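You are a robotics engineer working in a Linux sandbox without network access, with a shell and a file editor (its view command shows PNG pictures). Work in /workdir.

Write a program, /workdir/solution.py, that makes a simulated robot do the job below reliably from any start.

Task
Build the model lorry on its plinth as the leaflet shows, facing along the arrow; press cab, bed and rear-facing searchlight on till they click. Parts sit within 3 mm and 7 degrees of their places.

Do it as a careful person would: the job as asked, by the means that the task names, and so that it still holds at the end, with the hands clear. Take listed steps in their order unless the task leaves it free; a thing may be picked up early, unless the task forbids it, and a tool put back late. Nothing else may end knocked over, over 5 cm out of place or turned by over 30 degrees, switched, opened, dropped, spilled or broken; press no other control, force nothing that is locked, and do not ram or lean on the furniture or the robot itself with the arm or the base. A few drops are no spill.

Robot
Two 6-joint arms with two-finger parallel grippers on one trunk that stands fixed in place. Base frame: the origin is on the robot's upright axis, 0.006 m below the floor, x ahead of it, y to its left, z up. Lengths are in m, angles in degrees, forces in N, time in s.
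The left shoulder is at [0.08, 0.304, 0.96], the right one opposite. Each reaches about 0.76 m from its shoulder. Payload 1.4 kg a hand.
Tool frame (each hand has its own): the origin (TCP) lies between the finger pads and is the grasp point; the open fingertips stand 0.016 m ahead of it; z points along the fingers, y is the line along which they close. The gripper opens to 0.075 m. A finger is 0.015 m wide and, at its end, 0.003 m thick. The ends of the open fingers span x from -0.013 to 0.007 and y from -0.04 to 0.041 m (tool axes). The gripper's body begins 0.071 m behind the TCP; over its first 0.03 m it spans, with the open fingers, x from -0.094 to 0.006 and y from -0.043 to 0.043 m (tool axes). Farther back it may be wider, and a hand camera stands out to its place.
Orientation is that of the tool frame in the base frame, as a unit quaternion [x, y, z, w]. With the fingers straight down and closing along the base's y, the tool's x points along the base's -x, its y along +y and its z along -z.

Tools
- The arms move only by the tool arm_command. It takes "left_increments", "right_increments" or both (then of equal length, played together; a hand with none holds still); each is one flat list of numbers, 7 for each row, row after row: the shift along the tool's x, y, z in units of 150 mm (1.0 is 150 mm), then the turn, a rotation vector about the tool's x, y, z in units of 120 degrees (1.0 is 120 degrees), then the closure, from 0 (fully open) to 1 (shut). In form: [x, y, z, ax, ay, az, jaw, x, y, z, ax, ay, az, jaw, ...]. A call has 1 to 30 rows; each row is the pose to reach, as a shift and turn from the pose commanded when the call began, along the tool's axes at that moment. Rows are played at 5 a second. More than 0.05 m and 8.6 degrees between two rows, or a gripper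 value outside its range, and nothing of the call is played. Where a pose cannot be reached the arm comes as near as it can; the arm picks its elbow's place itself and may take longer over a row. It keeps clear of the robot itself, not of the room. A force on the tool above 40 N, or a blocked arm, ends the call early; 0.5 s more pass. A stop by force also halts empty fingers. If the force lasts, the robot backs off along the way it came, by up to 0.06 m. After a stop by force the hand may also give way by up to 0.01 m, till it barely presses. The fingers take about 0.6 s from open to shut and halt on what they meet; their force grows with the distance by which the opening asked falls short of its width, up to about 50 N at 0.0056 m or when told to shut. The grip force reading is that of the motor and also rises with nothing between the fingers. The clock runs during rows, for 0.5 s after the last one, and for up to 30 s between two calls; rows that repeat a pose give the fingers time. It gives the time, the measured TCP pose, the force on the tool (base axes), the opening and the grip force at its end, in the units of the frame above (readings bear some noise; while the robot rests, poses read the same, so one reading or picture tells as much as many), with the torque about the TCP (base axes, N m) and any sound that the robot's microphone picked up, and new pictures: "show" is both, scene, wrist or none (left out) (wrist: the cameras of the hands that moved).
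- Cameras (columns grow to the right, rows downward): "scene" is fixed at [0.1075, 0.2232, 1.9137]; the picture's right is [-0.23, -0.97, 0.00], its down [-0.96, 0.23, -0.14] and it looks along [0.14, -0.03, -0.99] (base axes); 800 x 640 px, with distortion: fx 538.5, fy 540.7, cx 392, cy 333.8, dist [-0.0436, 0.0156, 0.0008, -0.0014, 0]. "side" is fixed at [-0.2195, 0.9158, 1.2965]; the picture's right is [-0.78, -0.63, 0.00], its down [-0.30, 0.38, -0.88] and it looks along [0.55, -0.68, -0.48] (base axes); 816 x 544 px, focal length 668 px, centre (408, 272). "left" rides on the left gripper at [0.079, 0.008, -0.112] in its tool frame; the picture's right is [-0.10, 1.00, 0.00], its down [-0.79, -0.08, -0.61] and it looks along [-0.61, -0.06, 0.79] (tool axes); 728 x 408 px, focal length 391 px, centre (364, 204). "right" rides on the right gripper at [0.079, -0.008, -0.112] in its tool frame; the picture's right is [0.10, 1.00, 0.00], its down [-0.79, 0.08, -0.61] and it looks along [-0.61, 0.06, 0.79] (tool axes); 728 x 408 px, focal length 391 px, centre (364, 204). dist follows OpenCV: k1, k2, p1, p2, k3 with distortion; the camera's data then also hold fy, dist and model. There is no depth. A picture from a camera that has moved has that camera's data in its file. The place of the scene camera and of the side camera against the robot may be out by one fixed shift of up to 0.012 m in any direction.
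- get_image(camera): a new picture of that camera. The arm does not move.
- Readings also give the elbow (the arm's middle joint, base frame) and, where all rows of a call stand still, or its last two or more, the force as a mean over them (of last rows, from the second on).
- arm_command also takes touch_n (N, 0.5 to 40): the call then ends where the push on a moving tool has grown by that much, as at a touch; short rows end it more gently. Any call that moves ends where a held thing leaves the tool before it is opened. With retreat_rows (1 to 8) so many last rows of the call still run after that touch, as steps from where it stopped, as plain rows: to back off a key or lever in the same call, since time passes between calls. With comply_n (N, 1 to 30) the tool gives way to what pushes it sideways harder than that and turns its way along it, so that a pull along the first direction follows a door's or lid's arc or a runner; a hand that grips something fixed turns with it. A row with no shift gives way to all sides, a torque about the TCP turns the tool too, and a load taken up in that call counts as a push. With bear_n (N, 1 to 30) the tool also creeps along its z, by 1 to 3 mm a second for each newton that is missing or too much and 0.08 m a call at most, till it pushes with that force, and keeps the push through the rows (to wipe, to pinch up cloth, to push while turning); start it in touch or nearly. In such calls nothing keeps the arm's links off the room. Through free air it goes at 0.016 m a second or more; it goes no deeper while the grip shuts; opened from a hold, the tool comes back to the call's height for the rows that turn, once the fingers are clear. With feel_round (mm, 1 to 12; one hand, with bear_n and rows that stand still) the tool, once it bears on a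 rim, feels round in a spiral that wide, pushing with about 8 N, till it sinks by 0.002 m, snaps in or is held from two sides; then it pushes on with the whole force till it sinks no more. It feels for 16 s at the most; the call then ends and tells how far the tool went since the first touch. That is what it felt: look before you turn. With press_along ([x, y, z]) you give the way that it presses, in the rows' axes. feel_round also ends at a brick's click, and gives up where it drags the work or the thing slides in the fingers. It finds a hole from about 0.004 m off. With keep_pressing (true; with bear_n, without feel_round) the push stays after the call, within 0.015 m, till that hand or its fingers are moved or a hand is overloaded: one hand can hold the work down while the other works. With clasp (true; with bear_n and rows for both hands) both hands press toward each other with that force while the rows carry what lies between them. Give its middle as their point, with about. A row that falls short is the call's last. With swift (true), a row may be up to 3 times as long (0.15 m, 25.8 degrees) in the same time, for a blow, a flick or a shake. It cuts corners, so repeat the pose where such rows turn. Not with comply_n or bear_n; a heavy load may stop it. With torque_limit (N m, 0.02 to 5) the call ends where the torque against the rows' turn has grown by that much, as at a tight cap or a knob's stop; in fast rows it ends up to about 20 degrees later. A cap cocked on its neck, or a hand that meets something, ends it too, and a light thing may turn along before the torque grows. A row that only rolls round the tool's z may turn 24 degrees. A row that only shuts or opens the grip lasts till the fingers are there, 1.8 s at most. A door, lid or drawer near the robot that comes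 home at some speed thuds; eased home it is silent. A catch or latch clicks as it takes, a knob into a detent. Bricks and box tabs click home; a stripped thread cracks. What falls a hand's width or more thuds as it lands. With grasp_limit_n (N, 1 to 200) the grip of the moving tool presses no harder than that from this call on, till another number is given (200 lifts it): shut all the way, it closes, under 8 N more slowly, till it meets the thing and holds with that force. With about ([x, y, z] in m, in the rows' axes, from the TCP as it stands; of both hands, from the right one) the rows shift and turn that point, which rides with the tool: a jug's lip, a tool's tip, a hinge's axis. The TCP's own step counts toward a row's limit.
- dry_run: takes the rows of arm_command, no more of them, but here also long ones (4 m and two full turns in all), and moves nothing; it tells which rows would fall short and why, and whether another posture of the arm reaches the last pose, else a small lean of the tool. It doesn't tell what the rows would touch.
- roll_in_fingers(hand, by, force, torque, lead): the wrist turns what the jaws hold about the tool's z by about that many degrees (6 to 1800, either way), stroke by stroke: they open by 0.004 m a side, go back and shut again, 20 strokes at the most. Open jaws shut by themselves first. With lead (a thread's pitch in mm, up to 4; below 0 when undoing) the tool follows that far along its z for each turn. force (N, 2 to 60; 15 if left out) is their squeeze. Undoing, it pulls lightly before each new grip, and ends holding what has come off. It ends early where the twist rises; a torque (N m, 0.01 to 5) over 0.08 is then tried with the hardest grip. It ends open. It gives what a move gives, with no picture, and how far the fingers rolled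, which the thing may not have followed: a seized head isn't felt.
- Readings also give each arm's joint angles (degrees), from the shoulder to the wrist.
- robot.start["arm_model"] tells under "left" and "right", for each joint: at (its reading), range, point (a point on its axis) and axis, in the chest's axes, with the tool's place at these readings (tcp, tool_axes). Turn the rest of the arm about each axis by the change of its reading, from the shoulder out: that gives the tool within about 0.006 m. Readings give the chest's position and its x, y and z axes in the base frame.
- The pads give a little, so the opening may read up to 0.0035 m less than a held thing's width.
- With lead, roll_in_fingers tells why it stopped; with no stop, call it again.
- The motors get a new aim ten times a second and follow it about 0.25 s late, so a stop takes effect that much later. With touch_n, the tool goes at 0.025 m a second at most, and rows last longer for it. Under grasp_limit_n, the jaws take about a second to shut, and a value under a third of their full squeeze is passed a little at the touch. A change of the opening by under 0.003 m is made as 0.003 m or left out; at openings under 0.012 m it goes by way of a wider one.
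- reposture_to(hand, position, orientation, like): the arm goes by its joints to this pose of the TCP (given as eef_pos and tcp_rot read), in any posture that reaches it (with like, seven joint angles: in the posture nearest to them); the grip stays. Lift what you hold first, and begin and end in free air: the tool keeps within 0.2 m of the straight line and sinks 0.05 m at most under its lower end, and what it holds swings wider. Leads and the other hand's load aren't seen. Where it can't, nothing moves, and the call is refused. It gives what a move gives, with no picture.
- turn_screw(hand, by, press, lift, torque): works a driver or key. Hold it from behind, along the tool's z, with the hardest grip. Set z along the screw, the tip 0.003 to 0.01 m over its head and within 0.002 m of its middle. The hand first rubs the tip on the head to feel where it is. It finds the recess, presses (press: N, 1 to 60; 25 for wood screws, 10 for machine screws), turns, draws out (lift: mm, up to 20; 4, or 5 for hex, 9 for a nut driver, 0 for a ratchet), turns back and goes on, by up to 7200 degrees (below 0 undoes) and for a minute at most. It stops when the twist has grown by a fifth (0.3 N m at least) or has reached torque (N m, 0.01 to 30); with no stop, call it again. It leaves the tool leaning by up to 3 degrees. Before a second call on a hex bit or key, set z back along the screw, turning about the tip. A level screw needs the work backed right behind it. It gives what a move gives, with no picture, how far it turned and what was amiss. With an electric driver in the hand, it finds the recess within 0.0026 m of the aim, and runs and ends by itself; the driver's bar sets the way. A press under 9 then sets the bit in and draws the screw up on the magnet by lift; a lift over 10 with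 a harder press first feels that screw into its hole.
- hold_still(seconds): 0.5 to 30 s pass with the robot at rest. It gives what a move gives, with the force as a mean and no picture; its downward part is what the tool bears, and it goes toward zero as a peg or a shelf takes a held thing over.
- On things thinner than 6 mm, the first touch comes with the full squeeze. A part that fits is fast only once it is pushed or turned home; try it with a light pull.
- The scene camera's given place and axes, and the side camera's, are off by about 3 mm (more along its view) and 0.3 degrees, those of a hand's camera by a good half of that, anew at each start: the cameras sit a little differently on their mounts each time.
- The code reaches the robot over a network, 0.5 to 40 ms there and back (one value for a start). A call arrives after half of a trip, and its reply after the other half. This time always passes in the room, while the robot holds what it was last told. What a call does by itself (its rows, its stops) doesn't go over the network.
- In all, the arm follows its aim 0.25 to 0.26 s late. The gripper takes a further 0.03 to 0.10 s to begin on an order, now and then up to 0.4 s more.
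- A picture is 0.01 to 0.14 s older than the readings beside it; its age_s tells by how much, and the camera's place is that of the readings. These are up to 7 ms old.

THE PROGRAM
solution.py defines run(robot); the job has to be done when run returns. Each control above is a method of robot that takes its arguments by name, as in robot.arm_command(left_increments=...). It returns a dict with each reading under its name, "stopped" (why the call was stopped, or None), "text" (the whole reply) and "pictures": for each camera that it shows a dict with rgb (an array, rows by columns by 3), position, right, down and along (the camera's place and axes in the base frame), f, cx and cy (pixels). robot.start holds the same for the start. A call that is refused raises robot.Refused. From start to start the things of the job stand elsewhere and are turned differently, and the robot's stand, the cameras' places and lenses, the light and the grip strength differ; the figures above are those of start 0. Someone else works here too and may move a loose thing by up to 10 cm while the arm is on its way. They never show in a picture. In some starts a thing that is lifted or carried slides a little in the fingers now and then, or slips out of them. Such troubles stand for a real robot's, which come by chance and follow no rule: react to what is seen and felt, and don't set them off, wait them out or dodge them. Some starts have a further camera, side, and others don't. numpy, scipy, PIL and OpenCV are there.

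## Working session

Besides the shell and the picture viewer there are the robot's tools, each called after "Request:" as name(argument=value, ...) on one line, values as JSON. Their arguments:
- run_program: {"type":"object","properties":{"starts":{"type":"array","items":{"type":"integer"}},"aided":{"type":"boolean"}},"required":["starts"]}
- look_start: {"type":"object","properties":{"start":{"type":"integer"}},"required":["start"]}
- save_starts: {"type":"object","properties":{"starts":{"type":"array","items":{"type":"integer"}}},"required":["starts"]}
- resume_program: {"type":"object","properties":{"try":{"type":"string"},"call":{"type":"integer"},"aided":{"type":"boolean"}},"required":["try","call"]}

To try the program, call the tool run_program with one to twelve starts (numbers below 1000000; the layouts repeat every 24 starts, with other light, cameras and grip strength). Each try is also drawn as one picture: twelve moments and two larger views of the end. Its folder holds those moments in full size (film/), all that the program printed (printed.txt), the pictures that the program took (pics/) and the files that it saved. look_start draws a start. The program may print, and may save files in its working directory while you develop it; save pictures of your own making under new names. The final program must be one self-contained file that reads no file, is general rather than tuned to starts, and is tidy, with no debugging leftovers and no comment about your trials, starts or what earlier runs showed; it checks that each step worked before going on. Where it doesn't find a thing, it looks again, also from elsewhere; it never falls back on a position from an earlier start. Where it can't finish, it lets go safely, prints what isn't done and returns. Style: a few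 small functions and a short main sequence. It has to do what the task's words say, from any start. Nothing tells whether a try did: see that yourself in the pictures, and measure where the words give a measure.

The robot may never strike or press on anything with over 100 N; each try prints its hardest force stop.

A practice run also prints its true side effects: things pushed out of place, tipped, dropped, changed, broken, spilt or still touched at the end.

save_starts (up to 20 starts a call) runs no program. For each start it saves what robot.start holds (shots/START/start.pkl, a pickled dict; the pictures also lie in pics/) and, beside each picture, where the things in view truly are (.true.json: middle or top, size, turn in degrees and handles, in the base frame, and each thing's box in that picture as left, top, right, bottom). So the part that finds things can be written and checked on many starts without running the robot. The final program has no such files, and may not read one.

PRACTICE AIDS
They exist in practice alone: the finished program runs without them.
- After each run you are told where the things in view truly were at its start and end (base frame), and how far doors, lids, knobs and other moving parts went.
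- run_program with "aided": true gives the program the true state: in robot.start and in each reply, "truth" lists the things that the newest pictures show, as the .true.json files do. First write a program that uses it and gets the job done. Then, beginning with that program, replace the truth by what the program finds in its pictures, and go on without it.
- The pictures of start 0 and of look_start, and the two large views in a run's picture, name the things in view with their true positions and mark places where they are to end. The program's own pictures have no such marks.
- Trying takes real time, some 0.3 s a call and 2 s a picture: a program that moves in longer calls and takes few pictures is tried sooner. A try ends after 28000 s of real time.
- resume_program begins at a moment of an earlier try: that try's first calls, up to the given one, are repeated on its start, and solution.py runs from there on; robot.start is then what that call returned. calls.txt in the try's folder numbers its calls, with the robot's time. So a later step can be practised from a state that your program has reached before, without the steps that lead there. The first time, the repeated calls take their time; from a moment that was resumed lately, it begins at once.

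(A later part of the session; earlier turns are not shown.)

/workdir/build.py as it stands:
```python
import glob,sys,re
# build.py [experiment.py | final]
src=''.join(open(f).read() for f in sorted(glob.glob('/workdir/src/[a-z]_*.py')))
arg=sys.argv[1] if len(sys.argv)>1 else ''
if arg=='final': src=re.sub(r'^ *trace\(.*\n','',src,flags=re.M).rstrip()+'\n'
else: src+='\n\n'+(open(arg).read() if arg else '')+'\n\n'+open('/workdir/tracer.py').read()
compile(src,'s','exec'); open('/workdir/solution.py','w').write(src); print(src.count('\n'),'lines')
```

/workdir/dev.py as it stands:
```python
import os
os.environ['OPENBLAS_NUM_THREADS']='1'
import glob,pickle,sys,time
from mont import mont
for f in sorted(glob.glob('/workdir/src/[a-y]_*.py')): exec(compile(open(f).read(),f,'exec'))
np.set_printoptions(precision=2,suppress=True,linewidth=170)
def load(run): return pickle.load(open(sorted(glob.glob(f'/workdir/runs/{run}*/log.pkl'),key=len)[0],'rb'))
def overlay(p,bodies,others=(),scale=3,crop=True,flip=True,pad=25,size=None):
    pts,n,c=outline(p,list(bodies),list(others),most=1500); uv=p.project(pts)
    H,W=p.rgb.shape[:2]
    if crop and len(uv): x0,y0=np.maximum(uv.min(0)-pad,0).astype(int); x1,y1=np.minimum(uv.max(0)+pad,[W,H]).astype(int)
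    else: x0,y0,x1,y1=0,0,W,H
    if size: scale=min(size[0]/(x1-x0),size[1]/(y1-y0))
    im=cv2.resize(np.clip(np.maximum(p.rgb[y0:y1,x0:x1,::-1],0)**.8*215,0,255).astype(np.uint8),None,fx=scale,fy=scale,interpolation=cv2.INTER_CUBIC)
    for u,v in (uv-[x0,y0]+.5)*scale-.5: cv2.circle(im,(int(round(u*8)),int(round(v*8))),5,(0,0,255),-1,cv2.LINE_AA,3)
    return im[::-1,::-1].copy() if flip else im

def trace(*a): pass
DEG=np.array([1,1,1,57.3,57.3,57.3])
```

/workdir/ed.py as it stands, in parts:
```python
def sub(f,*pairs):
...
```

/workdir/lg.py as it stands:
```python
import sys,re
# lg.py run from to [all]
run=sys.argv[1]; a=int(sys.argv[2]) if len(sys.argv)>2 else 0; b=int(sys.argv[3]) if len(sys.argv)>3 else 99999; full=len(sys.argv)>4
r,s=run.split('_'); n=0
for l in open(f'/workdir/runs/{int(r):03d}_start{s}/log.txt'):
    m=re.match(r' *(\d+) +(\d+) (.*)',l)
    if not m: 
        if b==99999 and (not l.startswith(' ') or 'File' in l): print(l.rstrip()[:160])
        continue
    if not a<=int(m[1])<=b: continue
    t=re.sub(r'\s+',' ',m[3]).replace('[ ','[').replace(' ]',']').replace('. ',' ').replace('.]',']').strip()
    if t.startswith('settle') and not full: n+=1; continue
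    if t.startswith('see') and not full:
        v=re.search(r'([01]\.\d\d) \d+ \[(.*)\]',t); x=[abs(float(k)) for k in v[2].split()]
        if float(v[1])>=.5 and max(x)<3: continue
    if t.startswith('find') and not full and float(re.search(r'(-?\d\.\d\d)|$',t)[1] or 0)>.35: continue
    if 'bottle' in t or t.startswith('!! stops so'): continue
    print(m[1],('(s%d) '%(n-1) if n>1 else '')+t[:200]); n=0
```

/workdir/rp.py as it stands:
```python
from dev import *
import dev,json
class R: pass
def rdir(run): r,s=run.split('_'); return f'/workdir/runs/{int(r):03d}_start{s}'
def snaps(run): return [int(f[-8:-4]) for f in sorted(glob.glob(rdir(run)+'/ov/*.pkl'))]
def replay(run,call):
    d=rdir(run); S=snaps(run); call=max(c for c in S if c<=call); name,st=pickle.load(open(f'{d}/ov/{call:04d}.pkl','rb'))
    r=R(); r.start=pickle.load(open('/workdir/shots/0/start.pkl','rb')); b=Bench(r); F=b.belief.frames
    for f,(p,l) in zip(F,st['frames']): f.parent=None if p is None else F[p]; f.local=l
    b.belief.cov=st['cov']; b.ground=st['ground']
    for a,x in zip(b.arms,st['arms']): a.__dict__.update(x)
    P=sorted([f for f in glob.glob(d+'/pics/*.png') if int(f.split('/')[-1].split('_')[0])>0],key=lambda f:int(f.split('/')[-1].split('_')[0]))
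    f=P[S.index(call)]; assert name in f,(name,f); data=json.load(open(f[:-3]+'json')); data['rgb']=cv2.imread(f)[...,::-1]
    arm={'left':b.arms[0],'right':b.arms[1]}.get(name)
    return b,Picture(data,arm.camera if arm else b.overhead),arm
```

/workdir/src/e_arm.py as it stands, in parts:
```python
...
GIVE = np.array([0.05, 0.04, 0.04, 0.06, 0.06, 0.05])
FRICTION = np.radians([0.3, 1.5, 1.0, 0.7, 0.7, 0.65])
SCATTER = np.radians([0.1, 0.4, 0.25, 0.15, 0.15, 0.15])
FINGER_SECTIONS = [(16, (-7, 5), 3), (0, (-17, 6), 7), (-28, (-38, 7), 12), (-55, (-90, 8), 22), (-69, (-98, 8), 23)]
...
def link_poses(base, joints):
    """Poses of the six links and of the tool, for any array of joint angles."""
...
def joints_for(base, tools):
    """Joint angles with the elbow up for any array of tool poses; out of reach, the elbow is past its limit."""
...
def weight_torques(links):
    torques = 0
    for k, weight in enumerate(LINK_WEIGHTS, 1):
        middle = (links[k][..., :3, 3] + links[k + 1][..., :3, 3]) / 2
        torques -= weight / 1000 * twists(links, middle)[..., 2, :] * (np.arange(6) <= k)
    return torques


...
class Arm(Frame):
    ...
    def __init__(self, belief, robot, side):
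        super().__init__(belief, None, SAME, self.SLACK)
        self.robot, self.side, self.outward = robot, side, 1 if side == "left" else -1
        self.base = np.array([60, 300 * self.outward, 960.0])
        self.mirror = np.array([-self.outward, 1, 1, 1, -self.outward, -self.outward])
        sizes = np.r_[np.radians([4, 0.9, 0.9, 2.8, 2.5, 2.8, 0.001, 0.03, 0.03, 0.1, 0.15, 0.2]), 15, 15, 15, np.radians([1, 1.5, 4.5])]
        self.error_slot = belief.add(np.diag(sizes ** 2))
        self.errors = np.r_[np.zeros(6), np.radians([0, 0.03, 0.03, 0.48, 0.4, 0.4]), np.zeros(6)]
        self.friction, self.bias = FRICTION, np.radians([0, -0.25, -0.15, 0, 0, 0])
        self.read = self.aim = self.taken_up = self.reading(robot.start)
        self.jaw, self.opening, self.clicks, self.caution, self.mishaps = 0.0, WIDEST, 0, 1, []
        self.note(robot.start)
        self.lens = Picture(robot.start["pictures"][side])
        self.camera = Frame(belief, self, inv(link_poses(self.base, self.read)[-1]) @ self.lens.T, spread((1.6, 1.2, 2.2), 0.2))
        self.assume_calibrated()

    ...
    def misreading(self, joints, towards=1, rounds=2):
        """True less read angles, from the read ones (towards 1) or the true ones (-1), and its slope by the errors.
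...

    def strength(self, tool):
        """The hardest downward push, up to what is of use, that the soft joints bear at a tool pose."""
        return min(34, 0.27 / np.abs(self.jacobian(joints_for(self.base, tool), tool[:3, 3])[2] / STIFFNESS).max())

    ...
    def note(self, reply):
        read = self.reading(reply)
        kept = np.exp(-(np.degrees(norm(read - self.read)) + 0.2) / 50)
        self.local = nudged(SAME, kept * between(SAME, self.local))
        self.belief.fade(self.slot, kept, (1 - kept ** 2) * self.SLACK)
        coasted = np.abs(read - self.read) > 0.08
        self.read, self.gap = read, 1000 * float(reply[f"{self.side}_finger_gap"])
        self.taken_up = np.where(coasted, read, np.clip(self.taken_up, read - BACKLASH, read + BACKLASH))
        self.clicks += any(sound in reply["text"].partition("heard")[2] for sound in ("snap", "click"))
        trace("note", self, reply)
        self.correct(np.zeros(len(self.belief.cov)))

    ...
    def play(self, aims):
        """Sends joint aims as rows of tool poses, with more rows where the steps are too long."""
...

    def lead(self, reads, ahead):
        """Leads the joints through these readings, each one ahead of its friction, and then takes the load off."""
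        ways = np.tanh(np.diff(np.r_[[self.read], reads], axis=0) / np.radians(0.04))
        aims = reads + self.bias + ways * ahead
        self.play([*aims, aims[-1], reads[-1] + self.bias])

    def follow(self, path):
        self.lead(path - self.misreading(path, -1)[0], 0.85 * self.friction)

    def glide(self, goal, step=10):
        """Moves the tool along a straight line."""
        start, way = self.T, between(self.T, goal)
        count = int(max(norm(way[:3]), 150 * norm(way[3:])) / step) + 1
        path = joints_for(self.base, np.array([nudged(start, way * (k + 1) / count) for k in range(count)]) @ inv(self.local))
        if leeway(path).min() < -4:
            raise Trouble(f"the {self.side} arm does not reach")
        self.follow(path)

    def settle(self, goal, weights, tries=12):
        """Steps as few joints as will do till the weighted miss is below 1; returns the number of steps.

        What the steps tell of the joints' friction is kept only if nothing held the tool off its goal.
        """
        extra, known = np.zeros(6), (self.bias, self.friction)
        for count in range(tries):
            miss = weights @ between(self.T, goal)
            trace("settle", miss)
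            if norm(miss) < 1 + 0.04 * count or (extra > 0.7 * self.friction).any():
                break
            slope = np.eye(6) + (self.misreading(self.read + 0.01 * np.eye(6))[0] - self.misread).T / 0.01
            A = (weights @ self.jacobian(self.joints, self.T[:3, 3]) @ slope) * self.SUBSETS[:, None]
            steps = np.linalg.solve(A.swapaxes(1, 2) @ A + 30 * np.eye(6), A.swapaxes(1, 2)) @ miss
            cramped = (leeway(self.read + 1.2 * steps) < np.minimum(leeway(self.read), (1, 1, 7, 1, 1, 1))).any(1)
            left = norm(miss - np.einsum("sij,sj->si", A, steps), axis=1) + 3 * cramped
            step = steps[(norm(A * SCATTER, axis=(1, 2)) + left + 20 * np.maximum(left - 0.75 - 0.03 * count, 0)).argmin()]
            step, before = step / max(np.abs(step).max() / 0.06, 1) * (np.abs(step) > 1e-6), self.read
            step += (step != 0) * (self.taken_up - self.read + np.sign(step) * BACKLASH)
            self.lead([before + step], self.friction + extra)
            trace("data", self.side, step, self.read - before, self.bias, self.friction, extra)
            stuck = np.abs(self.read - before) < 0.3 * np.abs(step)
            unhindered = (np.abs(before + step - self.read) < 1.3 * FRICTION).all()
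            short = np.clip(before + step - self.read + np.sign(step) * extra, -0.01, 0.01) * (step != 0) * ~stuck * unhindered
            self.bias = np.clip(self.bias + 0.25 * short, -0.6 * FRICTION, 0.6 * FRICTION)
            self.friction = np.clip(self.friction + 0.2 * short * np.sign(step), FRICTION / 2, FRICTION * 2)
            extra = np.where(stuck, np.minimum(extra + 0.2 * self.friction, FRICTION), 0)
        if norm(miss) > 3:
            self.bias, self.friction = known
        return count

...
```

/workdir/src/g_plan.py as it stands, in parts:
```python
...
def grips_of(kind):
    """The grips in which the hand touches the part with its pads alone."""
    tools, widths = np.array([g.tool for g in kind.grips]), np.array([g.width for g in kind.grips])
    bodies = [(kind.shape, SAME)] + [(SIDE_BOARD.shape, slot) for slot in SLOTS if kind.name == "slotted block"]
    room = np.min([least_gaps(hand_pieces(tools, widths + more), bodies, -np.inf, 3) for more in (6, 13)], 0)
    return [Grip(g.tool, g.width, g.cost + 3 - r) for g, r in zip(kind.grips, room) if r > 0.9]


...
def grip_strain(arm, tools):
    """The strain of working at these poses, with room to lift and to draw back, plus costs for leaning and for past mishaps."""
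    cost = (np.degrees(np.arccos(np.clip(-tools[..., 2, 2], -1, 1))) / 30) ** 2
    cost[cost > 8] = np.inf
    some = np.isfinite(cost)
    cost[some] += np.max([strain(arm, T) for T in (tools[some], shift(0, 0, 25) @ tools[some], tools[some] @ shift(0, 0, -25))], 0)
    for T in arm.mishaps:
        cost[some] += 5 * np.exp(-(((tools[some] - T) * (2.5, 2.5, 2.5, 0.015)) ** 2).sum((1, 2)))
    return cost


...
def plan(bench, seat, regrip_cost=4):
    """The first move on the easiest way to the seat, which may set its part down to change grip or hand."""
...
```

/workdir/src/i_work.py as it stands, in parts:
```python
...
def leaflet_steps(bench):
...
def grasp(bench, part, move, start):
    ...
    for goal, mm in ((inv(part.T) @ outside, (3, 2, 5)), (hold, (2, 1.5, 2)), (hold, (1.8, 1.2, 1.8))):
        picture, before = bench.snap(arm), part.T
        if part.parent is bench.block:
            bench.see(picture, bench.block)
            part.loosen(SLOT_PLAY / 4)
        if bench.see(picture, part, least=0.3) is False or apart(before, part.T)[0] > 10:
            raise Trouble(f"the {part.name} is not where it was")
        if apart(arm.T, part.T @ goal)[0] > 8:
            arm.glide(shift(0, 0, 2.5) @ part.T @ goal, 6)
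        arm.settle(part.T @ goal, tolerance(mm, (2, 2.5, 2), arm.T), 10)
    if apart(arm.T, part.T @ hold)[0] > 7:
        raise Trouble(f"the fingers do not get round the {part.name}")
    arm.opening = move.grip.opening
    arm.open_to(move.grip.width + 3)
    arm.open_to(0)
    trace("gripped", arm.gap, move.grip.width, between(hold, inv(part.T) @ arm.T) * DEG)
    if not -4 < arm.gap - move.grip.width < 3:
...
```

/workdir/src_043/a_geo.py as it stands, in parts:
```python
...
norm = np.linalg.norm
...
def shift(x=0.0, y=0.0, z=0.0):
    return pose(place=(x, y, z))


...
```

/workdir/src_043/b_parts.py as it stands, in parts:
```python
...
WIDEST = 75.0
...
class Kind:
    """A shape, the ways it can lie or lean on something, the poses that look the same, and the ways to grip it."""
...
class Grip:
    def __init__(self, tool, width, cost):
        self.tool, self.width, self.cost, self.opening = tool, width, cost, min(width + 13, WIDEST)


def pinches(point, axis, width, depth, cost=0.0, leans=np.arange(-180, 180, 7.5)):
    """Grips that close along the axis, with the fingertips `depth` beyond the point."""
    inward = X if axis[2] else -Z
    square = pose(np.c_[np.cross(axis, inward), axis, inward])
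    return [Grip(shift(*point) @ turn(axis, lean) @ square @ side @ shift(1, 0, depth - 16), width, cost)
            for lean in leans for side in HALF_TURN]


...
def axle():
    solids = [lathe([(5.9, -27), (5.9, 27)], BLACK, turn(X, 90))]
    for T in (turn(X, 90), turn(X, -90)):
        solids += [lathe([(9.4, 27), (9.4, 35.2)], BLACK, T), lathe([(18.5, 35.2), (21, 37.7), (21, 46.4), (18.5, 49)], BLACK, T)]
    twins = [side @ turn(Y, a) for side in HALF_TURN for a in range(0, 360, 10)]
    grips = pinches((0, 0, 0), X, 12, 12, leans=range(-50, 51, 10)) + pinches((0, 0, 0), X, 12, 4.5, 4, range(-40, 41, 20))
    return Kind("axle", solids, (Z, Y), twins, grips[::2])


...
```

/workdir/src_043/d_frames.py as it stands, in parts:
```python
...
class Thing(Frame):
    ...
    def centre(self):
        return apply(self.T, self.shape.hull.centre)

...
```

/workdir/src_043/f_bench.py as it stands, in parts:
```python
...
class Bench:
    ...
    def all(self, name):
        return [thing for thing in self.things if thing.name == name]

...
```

View /tmp/v.png

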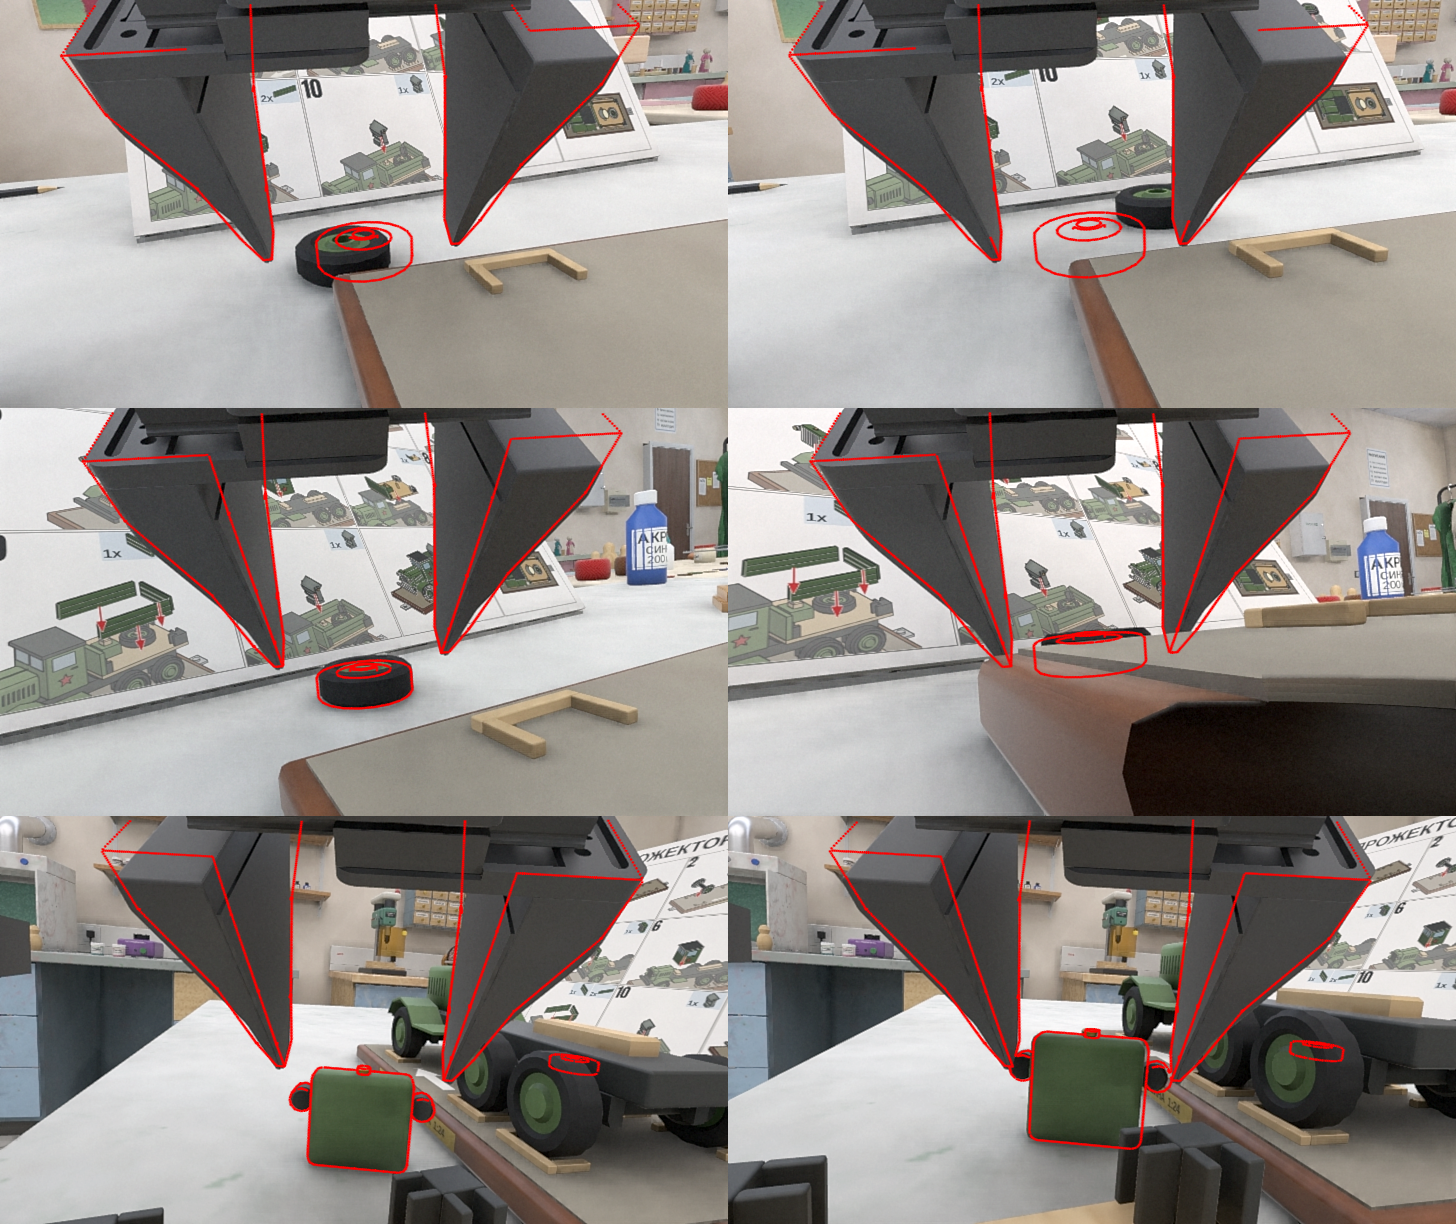

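```bash
cd /workdir && python3 lg.py 44_3009 450 470 | cut -c1-140 | head; python3 lg.py 44_3009 933 965 all | grep -v "chassis\|bonnet\|board\|bed\|spare\|radiator"| cut -c1-140 | head -30; cat > /tmp/x.py <<'E'
from rp import *
from scipy.optimize import least_squares
np.set_printoptions(suppress=True,precision=3,linewidth=190)
rows=[];gl=[]
for n,d in enumerate(sorted(glob.glob('runs/04[034]_*')+glob.glob('runs/03[3-9]_*'))):
    if not os.path.exists(d+'/data.pkl'): continue
    M=pickle.load(open(d+'/data.pkl','rb')); last={}
    for i,m in enumerate(M):
        if isinstance(m[0],int):
            nxt=M[i+1] if i+1<len(M) else m
            prev=last.get(m[1]); last[m[1]]=m
            if prev is None or m[7]<1: continue
            tq=weight_torques(link_poses(np.zeros(3),m[2])); g=2*n+(m[1]=='left')
            if not isinstance(nxt[0],int):
                _,want,got,bias,fr,extra=nxt
                for j in range(6):
                    if abs(want[j])>0.008 and extra.max()==0: rows.append((j,np.sign(want[j]),tq[j],np.degrees(want[j]+bias[j]+np.sign(want[j])*(fr[j]+extra[j])-got[j]),g))
            else:
                dq=m[2]-prev[2]
                if 0.05<np.abs(dq).max()<0.45 and np.abs(m[3]-m[2]).max()<0.04:
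                    for j in range(6):
                        if abs(dq[j])>0.03: gl.append((j,np.sign(dq[j]),tq[j],np.degrees(m[3][j]+0.85*np.sign(dq[j])*m[6][j]-m[2][j]),g))
for name,R in (('settle lag',np.array(rows)),('glide lag',np.array(gl))):
  print(name)
  for j in range(6):
    r=R[R[:,0]==j]; A=np.c_[r[:,1],r[:,1]*abs(r[:,2]),np.ones(len(r)),r[:,2]]
    f=least_squares(lambda p:np.r_[A@p-r[:,3],p*.05],np.zeros(4),loss='cauchy',f_scale=.3); e=A@f.x-r[:,3]
    f0=least_squares(lambda p:A[:,[0,2]]@p-r[:,3],np.zeros(2),loss='cauchy',f_scale=.3)
    fac=[np.median(((r[:,3]-A[:,2:]@f.x[2:])/(A[:,:2]@f.x[:2]))[r[:,4]==g]) for g in np.unique(r[:,4]) if (r[:,4]==g).sum()>12]
    print(j,len(r),f.x,'mad',round(1.48*np.median(abs(e)),2),'was',round(1.48*np.median(abs(f0.fun)),2),'tq',np.quantile(r[:,2],[.05,.5,.95]),'factor',np.quantile(fac,[.05,.5,.95]))
E
python3 - < /tmp/x.py
```

```text
455 find r radiator 0.16 0.15 0.13 [406.6 -30.4 746.5] [-0 -0 1]
455 PLAN radiator 27.6 [('l', 42.2, 6), ('r', 42.2, 29)]
469 (s5) gripped 41.0 42.2 [-0.1 -0.8 0.4 -0.1 0.3 -0.7]
933 find r searchlight 0.33 0.18 0.10 [493.1 -175.7 757.8] [-1 0 0.1]
933 see r searchlight 0.57 454 [0.6 0.5 -0.2 0.7 0 -0.2]
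933 PLAN searchlight 10.0 [('r', 42, 60)]
936 doubted
936 see r searchlight 0.65 500 [0.8 2.3 -0.1 3.3 -1.4 -1.2]
936 settle [0.3 3 -0.5 -1.6 1.5 0.3]
937 settle [0.8 2.4 -0.6 -0.7 0.3 0]
938 settle [0.2 0 -0.4 -0.2 -0.1 0]
939 see r searchlight 0.65 535 [-0.4 2.3 0.4 0.3 -0.1 -0.3]
940 settle [-0.4 0.1 1.3 0 0 0]
941 settle [-0.9 0.3 -0.1 -0.1 0.4 -0.2]
942 see r searchlight 0.48 521 [0.3 -1 0.7 0.2 -0.1 0.1]
942 settle [-1.2 0.6 -0.6 -0.1 0.5 -0.2]
943 settle [-0.6 0.5 -0.2 -0.1 0.5 -0.1]
945 gripped 37.4 42 [-0.1 -0.5 -1 0.2 -1.2 -0.2]
945 TROUBLE the grip on the searchlight failed
961 find r searchlight 0.30 0.18 0.18 [472.3 -169.5 757] [-1 0 0.1]
961 see r searchlight 0.60 438 [-0.1 0.5 -0.6 0.4 -0.1 -0]
961 PLAN searchlight 12.4 [('r', 42, 45)]
965 see r searchlight 0.58 518 [-1.2 2.2 0.1 0.2 -0.2 -0]
965 settle [1.1 1.5 -0.6 -0.5 0.2 0.1]
settle lag
0 816 [ 0.496  0.    -0.005  0.   ] mad 0.12 was 0.12 tq [0. 0. 0.] factor [0.894 1.023 1.356]
1 760 [ 0.379  0.115  0.015 -0.029] mad 0.29 was 0.38 tq [ 5.479 11.441 14.02 ] factor [0.847 1.012 1.83 ]
2 2012 [ 0.133  0.158 -0.052 -0.011] mad 0.51 was 0.52 tq [4.131 5.463 6.219] factor [0.72  0.972 1.653]
3 3376 [ 0.715  0.48  -0.062 -0.105] mad 0.35 was 0.4 tq [-0.231  0.356  1.099] factor [0.722 1.008 1.286]
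4 1793 [ 0.891  0.679 -0.021 -0.421] mad 0.2 was 0.24 tq [-0.311  0.022  0.389] factor [0.862 0.996 1.117]
5 1575 [ 0.837 -0.475 -0.001  0.753] mad 0.18 was 0.18 tq [-0.013 -0.     0.013] factor [0.856 0.991 1.166]
glide lag
0 2302 [ 0.382  0.    -0.01   0.   ] mad 0.2 was 0.2 tq [0. 0. 0.] factor [0.691 1.024 1.323]
1 4684 [ 0.428  0.099 -0.045 -0.022] mad 0.23 was 0.39 tq [ 2.964 10.357 13.578] factor [0.926 0.998 1.064]
2 6318 [ 0.355  0.098 -0.043 -0.022] mad 0.29 was 0.29 tq [4.107 5.317 5.907] factor [0.865 0.998 1.117]
3 7815 [ 0.828  0.154 -0.062 -0.176] mad 0.26 was 0.26 tq [-0.174  0.115  0.9  ] factor [0.842 1.017 1.174]
4 932 [ 0.883 -0.23  -0.005 -0.835] mad 0.24 was 0.26 tq [-0.275  0.013  0.406] factor [0.855 0.977 1.104]
5 1917 [ 0.842 -0.365 -0.009 -1.322] mad 0.25 was 0.25 tq [-0.026  0.001  0.032] factor [0.755 0.996 1.231]
```

```bash
cd /workdir && cat > /tmp/x.py <<'E'
from ed import *
sub('e_','''FRICTION = np.radians([0.3, 1.5, 1.0, 0.7, 0.7, 0.65])
''','''FRICTION = np.radians([0.42, 0.4, 0.38, 0.75, 0.88, 0.8])
LOAD_FRICTION = np.radians([0, 0.107, 0.107, 0.35, 0.4, 0])
LOAD_DROOP = np.radians([0, 0.027, 0.027, 0.2, 0.5, 0])
''',
'''        self.friction, self.bias = FRICTION, np.radians([0, -0.25, -0.15, 0, 0, 0])
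''','''        self.roughness, self.trim = np.ones(6), np.zeros(6)
''',
'''    def strength(self, tool):''','''    def drag(self, joints):
        """By how much each joint trails its aim, and the aim less the reading at which it is at ease; both grow with its load."""
        load = weight_torques(link_poses(self.base, joints))
        return self.roughness * (FRICTION + LOAD_FRICTION * np.abs(load)), self.trim - LOAD_DROOP * load

    def strength(self, tool):''',
'''        self.taken_up = np.where(coasted''','''        self.friction, self.bias = self.drag(read)
        self.taken_up = np.where(coasted''',
('    def lead(self, reads, ahead):','    def glide('),'''    def lead(self, reads, ahead):
        """Leads the joints through these readings, each one ahead by that share of its friction, and then takes the load off."""
        friction, bias = self.drag(reads)
        ways = np.tanh(np.diff(np.r_[[self.read], reads], axis=0) / np.radians(0.04))
        aims = reads + bias + ways * ahead * friction
        self.play([*aims, aims[-1], reads[-1] + bias[-1]])

    def follow(self, path):
        self.lead(path - self.misreading(path, -1)[0], 0.93)

''',
'extra, known = np.zeros(6), (self.bias, self.friction)','extra, known = np.zeros(6), (self.roughness, self.trim)',
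'(extra > 0.7 * self.friction).any()','extra.max() > 0.7',
('            self.lead([before + step], self.friction + extra)','        return count'),'''            self.lead((before + step)[None], 1 + extra)
            trace("data", self.side, step, self.read - before, self.bias, self.friction, extra * self.friction)
            stuck, short = np.abs(self.read - before) < 0.3 * np.abs(step), before + step - self.read
            telling = (step != 0) & ~stuck & (np.abs(short) < 1.2 * self.friction).all()
            short = np.clip(short + np.sign(step) * extra * self.friction, -0.01, 0.01) * telling
            self.trim = np.clip(self.trim + 0.2 * short, -0.4 * self.friction, 0.4 * self.friction)
            self.roughness = np.clip(self.roughness + 0.15 * short * np.sign(step) / self.friction, 0.7, 1.4)
            extra = np.where(stuck, extra + 0.2, 0)
        if norm(miss) > 3:
            self.roughness, self.trim = known
''')
E
cat ed.py; python3 - < /tmp/x.py; grep -n "def lead" -B3 -A62 src/e_arm.py; grep -n "FRICTION\|\.friction\|\.bias" src/[f-z]*
```

```text
def sub(f,*pairs):
    f='/workdir/src/'+f if not f.startswith('/') else f
    import glob; f=glob.glob(f+'*')[0]; s=open(f).read()
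    for a,b in zip(pairs[::2],pairs[1::2]):
        if isinstance(a,tuple):
            i=s.index(a[0]); j=s.index(a[1],i+1) if a[1] else len(s); s=s[:i]+b+s[j:]
        else:
            assert a in s,a; s=s.replace(a,b)
    open(f,'w').write(s)
246-            self.note(reply)
247-            trace("AFRESH", np.degrees(self.read))
248-
249:    def lead(self, reads, ahead):
250-        """Leads the joints through these readings, each one ahead by that share of its friction, and then takes the load off."""
251-        friction, bias = self.drag(reads)
252-        ways = np.tanh(np.diff(np.r_[[self.read], reads], axis=0) / np.radians(0.04))
253-        aims = reads + bias + ways * ahead * friction
254-        self.play([*aims, aims[-1], reads[-1] + bias[-1]])
255-
256-    def follow(self, path):
257-        self.lead(path - self.misreading(path, -1)[0], 0.93)
258-
259-    def glide(self, goal, step=10):
260-        """Moves the tool along a straight line."""
261-        start, way = self.T, between(self.T, goal)
262-        count = int(max(norm(way[:3]), 150 * norm(way[3:])) / step) + 1
263-        path = joints_for(self.base, np.array([nudged(start, way * (k + 1) / count) for k in range(count)]) @ inv(self.local))
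264-        if leeway(path).min() < -4:
265-            raise Trouble(f"the {self.side} arm does not reach")
266-        self.follow(path)
267-
268-    def settle(self, goal, weights, tries=12):
269-        """Steps as few joints as will do till the weighted miss is below 1; returns the number of steps.
270-
271-        What the steps tell of the joints' friction is kept only if nothing held the tool off its goal.
272-        """
273-        extra, known = np.zeros(6), (self.roughness, self.trim)
274-        for count in range(tries):
275-            miss = weights @ between(self.T, goal)
276-            trace("settle", miss)
277-            if norm(miss) < 1 + 0.04 * count or extra.max() > 0.7:
278-                break
279-            slope = np.eye(6) + (self.misreading(self.read + 0.01 * np.eye(6))[0] - self.misread).T / 0.01
280-            A = (weights @ self.jacobian(self.joints, self.T[:3, 3]) @ slope) * self.SUBSETS[:, None]
281-            steps = np.linalg.solve(A.swapaxes(1, 2) @ A + 30 * np.eye(6), A.swapaxes(1, 2)) @ miss
282-            cramped = (leeway(self.read + 1.2 * steps) < np.minimum(leeway(self.read), (1, 1, 7, 1, 1, 1))).any(1)
283-            left = norm(miss - np.einsum("sij,sj->si", A, steps), axis=1) + 3 * cramped
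284-            step = steps[(norm(A * SCATTER, axis=(1, 2)) + left + 20 * np.maximum(left - 0.75 - 0.03 * count, 0)).argmin()]
285-            step, before = step / max(np.abs(step).max() / 0.06, 1) * (np.abs(step) > 1e-6), self.read
286-            step += (step != 0) * (self.taken_up - self.read + np.sign(step) * BACKLASH)
287-            self.lead((before + step)[None], 1 + extra)
288-            trace("data", self.side, step, self.read - before, self.bias, self.friction, extra * self.friction)
289-            stuck, short = np.abs(self.read - before) < 0.3 * np.abs(step), before + step - self.read
290-            telling = (step != 0) & ~stuck & (np.abs(short) < 1.2 * self.friction).all()
291-            short = np.clip(short + np.sign(step) * extra * self.friction, -0.01, 0.01) * telling
292-            self.trim = np.clip(self.trim + 0.2 * short, -0.4 * self.friction, 0.4 * self.friction)
293-            self.roughness = np.clip(self.roughness + 0.15 * short * np.sign(step) / self.friction, 0.7, 1.4)
294-            extra = np.where(stuck, extra + 0.2, 0)
295-        if norm(miss) > 3:
296-            self.roughness, self.trim = known
297-        return count
298-
299-    def sink(self, mm, shakes=0):
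300-        """Lowers the tool by the shoulder alone, so that its way is known exactly; the wrist may shake more and more."""
301-        high = self.read + self.bias
302-        high[1] = max(high[1] + self.friction[1], self.aim[1])
303-        low = high + np.eye(6)[1] * mm / abs(self.jacobian(self.joints, self.T[:3, 3])[2, 1])
304-        if shakes:
305-            wobble = [(0, 0, 0, np.cos(a), np.sin(a), np.sin(1.7 * a)) for a in 0.85 * np.arange(shakes)]
306-            self.play([*np.linspace(high, low, shakes) + np.linspace(1.4, 2.8, shakes)[:, None] * self.friction * wobble, low, low])
307-        else:
308-            self.play([*np.linspace(self.aim, low, 5)[2:], low])
309-
310-    def bear(self, goal, forces):
311-        """Aims at the goal and pushes on what is there with each of the forces in turn."""
```

```bash
cd /workdir && cat > /tmp/x.py <<'E'
from ed import *
sub('b_','''    def __init__(self, tool, width, cost):
        self.tool, self.width, self.cost, self.opening = tool, width, cost, min(width + 13, WIDEST)
''','''    def __init__(self, tool, width, cost, ease=13):
        self.tool, self.width, self.cost, self.opening = tool, width, cost, min(width + ease, WIDEST)
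''',
'''    return Kind("axle", solids, (Z, Y), twins, grips[::2])
''','''    by_wheel = [Grip(grip.tool, grip.width, 3, 26) for grip in pinches((0, 42.1, 15.5), Y, 13.8, 2.8, leans=(-30, 0, 30))]
    return Kind("axle", solids, (Z, Y), twins, grips[::2] + by_wheel)
''')
sub('g_','''    """The strain of working at these poses, with room to lift and to draw back, plus costs for leaning and for past mishaps."""
''','''    """The strain of working at these poses, with room to lift and to draw back.

    Costs are added for leaning, for past mishaps, and for one finger above the other far out, where the height is unsure.
    """
''',
'''    for T in arm.mishaps:
''','''    cost += (tools[..., 2, 1] * norm(tools[..., :2, 3] - arm.base[:2], axis=-1) / 200) ** 2
    for T in arm.mishaps:
''')
sub('i_','shift(0, 0, 2.5) @ part.T @ goal','shift(0, 0, 1.5) @ part.T @ goal')
E
python3 - < /tmp/x.py; python3 build.py; cat > /tmp/x.py <<'E'
from rp import *
import time
dev.trace=lambda *a:None
for run,c in (('44_2419',55),('44_2419',79),('44_2419',122),('44_3004',170),('44_3004',232),('44_3004',58),('44_3004',125)):
    b,p,arm=replay(run,c)
    for a in b.arms: a.mishaps=[]; a.caution=1
    seats=leaflet_steps(b)
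    if c==55: print([(g.width,round(g.cost,1)) for g in grips_of(seats[0].part.kind)])
    for s in seats[:3]:
        if s.filled: continue
        for a in b.arms: a.caution=1
        for k in range(5):
            t=time.time()
            try:
                m=plan(b,s); T=m.start@m.grip.tool; print(run,c,s.part.centre.round(),k,m.arm.side,m.grip.width,m.final,T[2,:3].round(2),np.degrees(joints_for(m.arm.base,T)).round(),round(time.time()-t,1)); break
            except Trouble as e: pass
        else: print(run,c,s.part.centre.round(),'none')
E
python3 - < /tmp/x.py
```

```text
2335 lines
[(12, np.float64(0.0)), (12, np.float64(0.0)), (12, np.float64(0.0)), (12, np.float64(0.0)), (12, np.float64(0.0)), (12, np.float64(0.0)), (12, np.float64(0.9)), (12, np.float64(4.0)), (12, np.float64(4.0)), (12, np.float64(4.0)), (13.8, np.float64(4.6)), (13.8, np.float64(4.6)), (13.8, np.float64(3.0)), (13.8, np.float64(3.0)), (13.8, np.float64(4.6)), (13.8, np.float64(4.6))]
44_2419 55 [638. -18. 761.] 0 right 12 True [-0.64  0.18 -0.75] [28. 73. 46. 22. 14. 33.] 0.1
44_2419 55 [458.  55. 760.] 0 right 12 True [-0.18  0.18 -0.97] [38. 64. 56. 45. -0. 45.] 0.1
44_2419 55 [624. 157. 759.] 0 left 12 True [-0.73 -0.34 -0.59] [-24.  67.  61.  30. -50. -87.] 0.1
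44_2419 79 [459.  55. 760.] 0 right 12 True [-0.35  0.01 -0.94] [43. 64. 55. 46. 15. 47.] 0.1
44_2419 79 [756.  18. 760.] 1 left 12 False [-0.   -0.86 -0.52] [-21.  93.  23.   6. -11. -97.] 1.3
44_2419 79 [624. 157. 759.] 0 left 12 True [-0.73 -0.34 -0.59] [-24.  67.  61.  30. -50. -87.] 0.1
44_2419 122 [458.  55. 760.] 0 right 12 True [-0.35  0.01 -0.94] [43. 64. 55. 46. 15. 47.] 0.1
44_2419 122 [764.  18. 759.] 2 left 12 False [-0.   -0.93 -0.37] [-19.  97.  25. -10.  -1. -90.] 1.2
44_2419 122 [624. 157. 759.] 0 left 12 True [-0.73 -0.34 -0.59] [-24.  67.  61.  30. -50. -87.] 0.1
44_3004 170 [753. 241. 766.] 0 left 13.8 True [-0.75 -0.01 -0.66] [-8. 75. 42. 15. -1. -2.] 0.1
44_3004 232 [856. 239. 768.] none
44_3004 58 [618. 120. 766.] 0 left 12 True [-0.5   0.19 -0.85] [-16.  64.  59.  30.  16.  48.] 0.1
44_3004 58 [ 391. -119.  766.] 0 right 12 True [-0.16 -0.   -0.99] [ 27.  38. 104.  34.   8.  58.] 0.1
44_3004 58 [752. 241. 765.] 0 left 13.8 True [-0.75 -0.01 -0.66] [-8. 74. 43. 14. -1. -2.] 0.1
44_3004 125 [ 393. -118.  766.] 0 right 12 True [-0.16 -0.   -0.99] [ 27.  38. 104.  34.   8.  58.] 0.1
44_3004 125 [753. 241. 765.] 0 left 13.8 True [-0.75 -0.01 -0.66] [-8. 75. 42. 15. -1. -2.] 0.1
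```

```bash
cd /workdir && cat exp_weak.py; cat > exp_wheel.py <<'E'
_axle=axle
def axle():
    k=_axle()
    for g in k.grips:
        if g.width==12: g.cost+=8
    return k
E
grep -n "axle()" src/*; python3 build.py exp_wheel.py
```

```text
import sys as _sys
_press=press
def press(arm):
    f=_sys._getframe(1)
    if f.f_code.co_name!='insert':
        _w('AGAIN strength',round(arm.strength(arm.T)),'lean',round(np.degrees(np.arccos(-arm.T[2,2]))),arm.gap,f.f_locals['seat'].miss*DEG); return _press(arm)
    seat=f.f_locals['seat']; before=arm.clicks
    for low, high in itertools.pairwise(np.arange(4,19,2.)):
        if seat.miss[2]<4.0 or arm.clicks>before: break
        arm.bear(shift(0, 0, -0.5) @ arm.T, np.linspace(low, high, 4)[:, None] * -Z)
    _w('WEAK',low)
    return arm.clicks>before
src/b_parts.py:57:def axle():
src/f_bench.py:18:        kinds = [plinth(), LEAFLET, bottle(), chassis(), bed(), block(), cab(), spare(), *[axle()] * 3, bonnet(),
2341 lines
```

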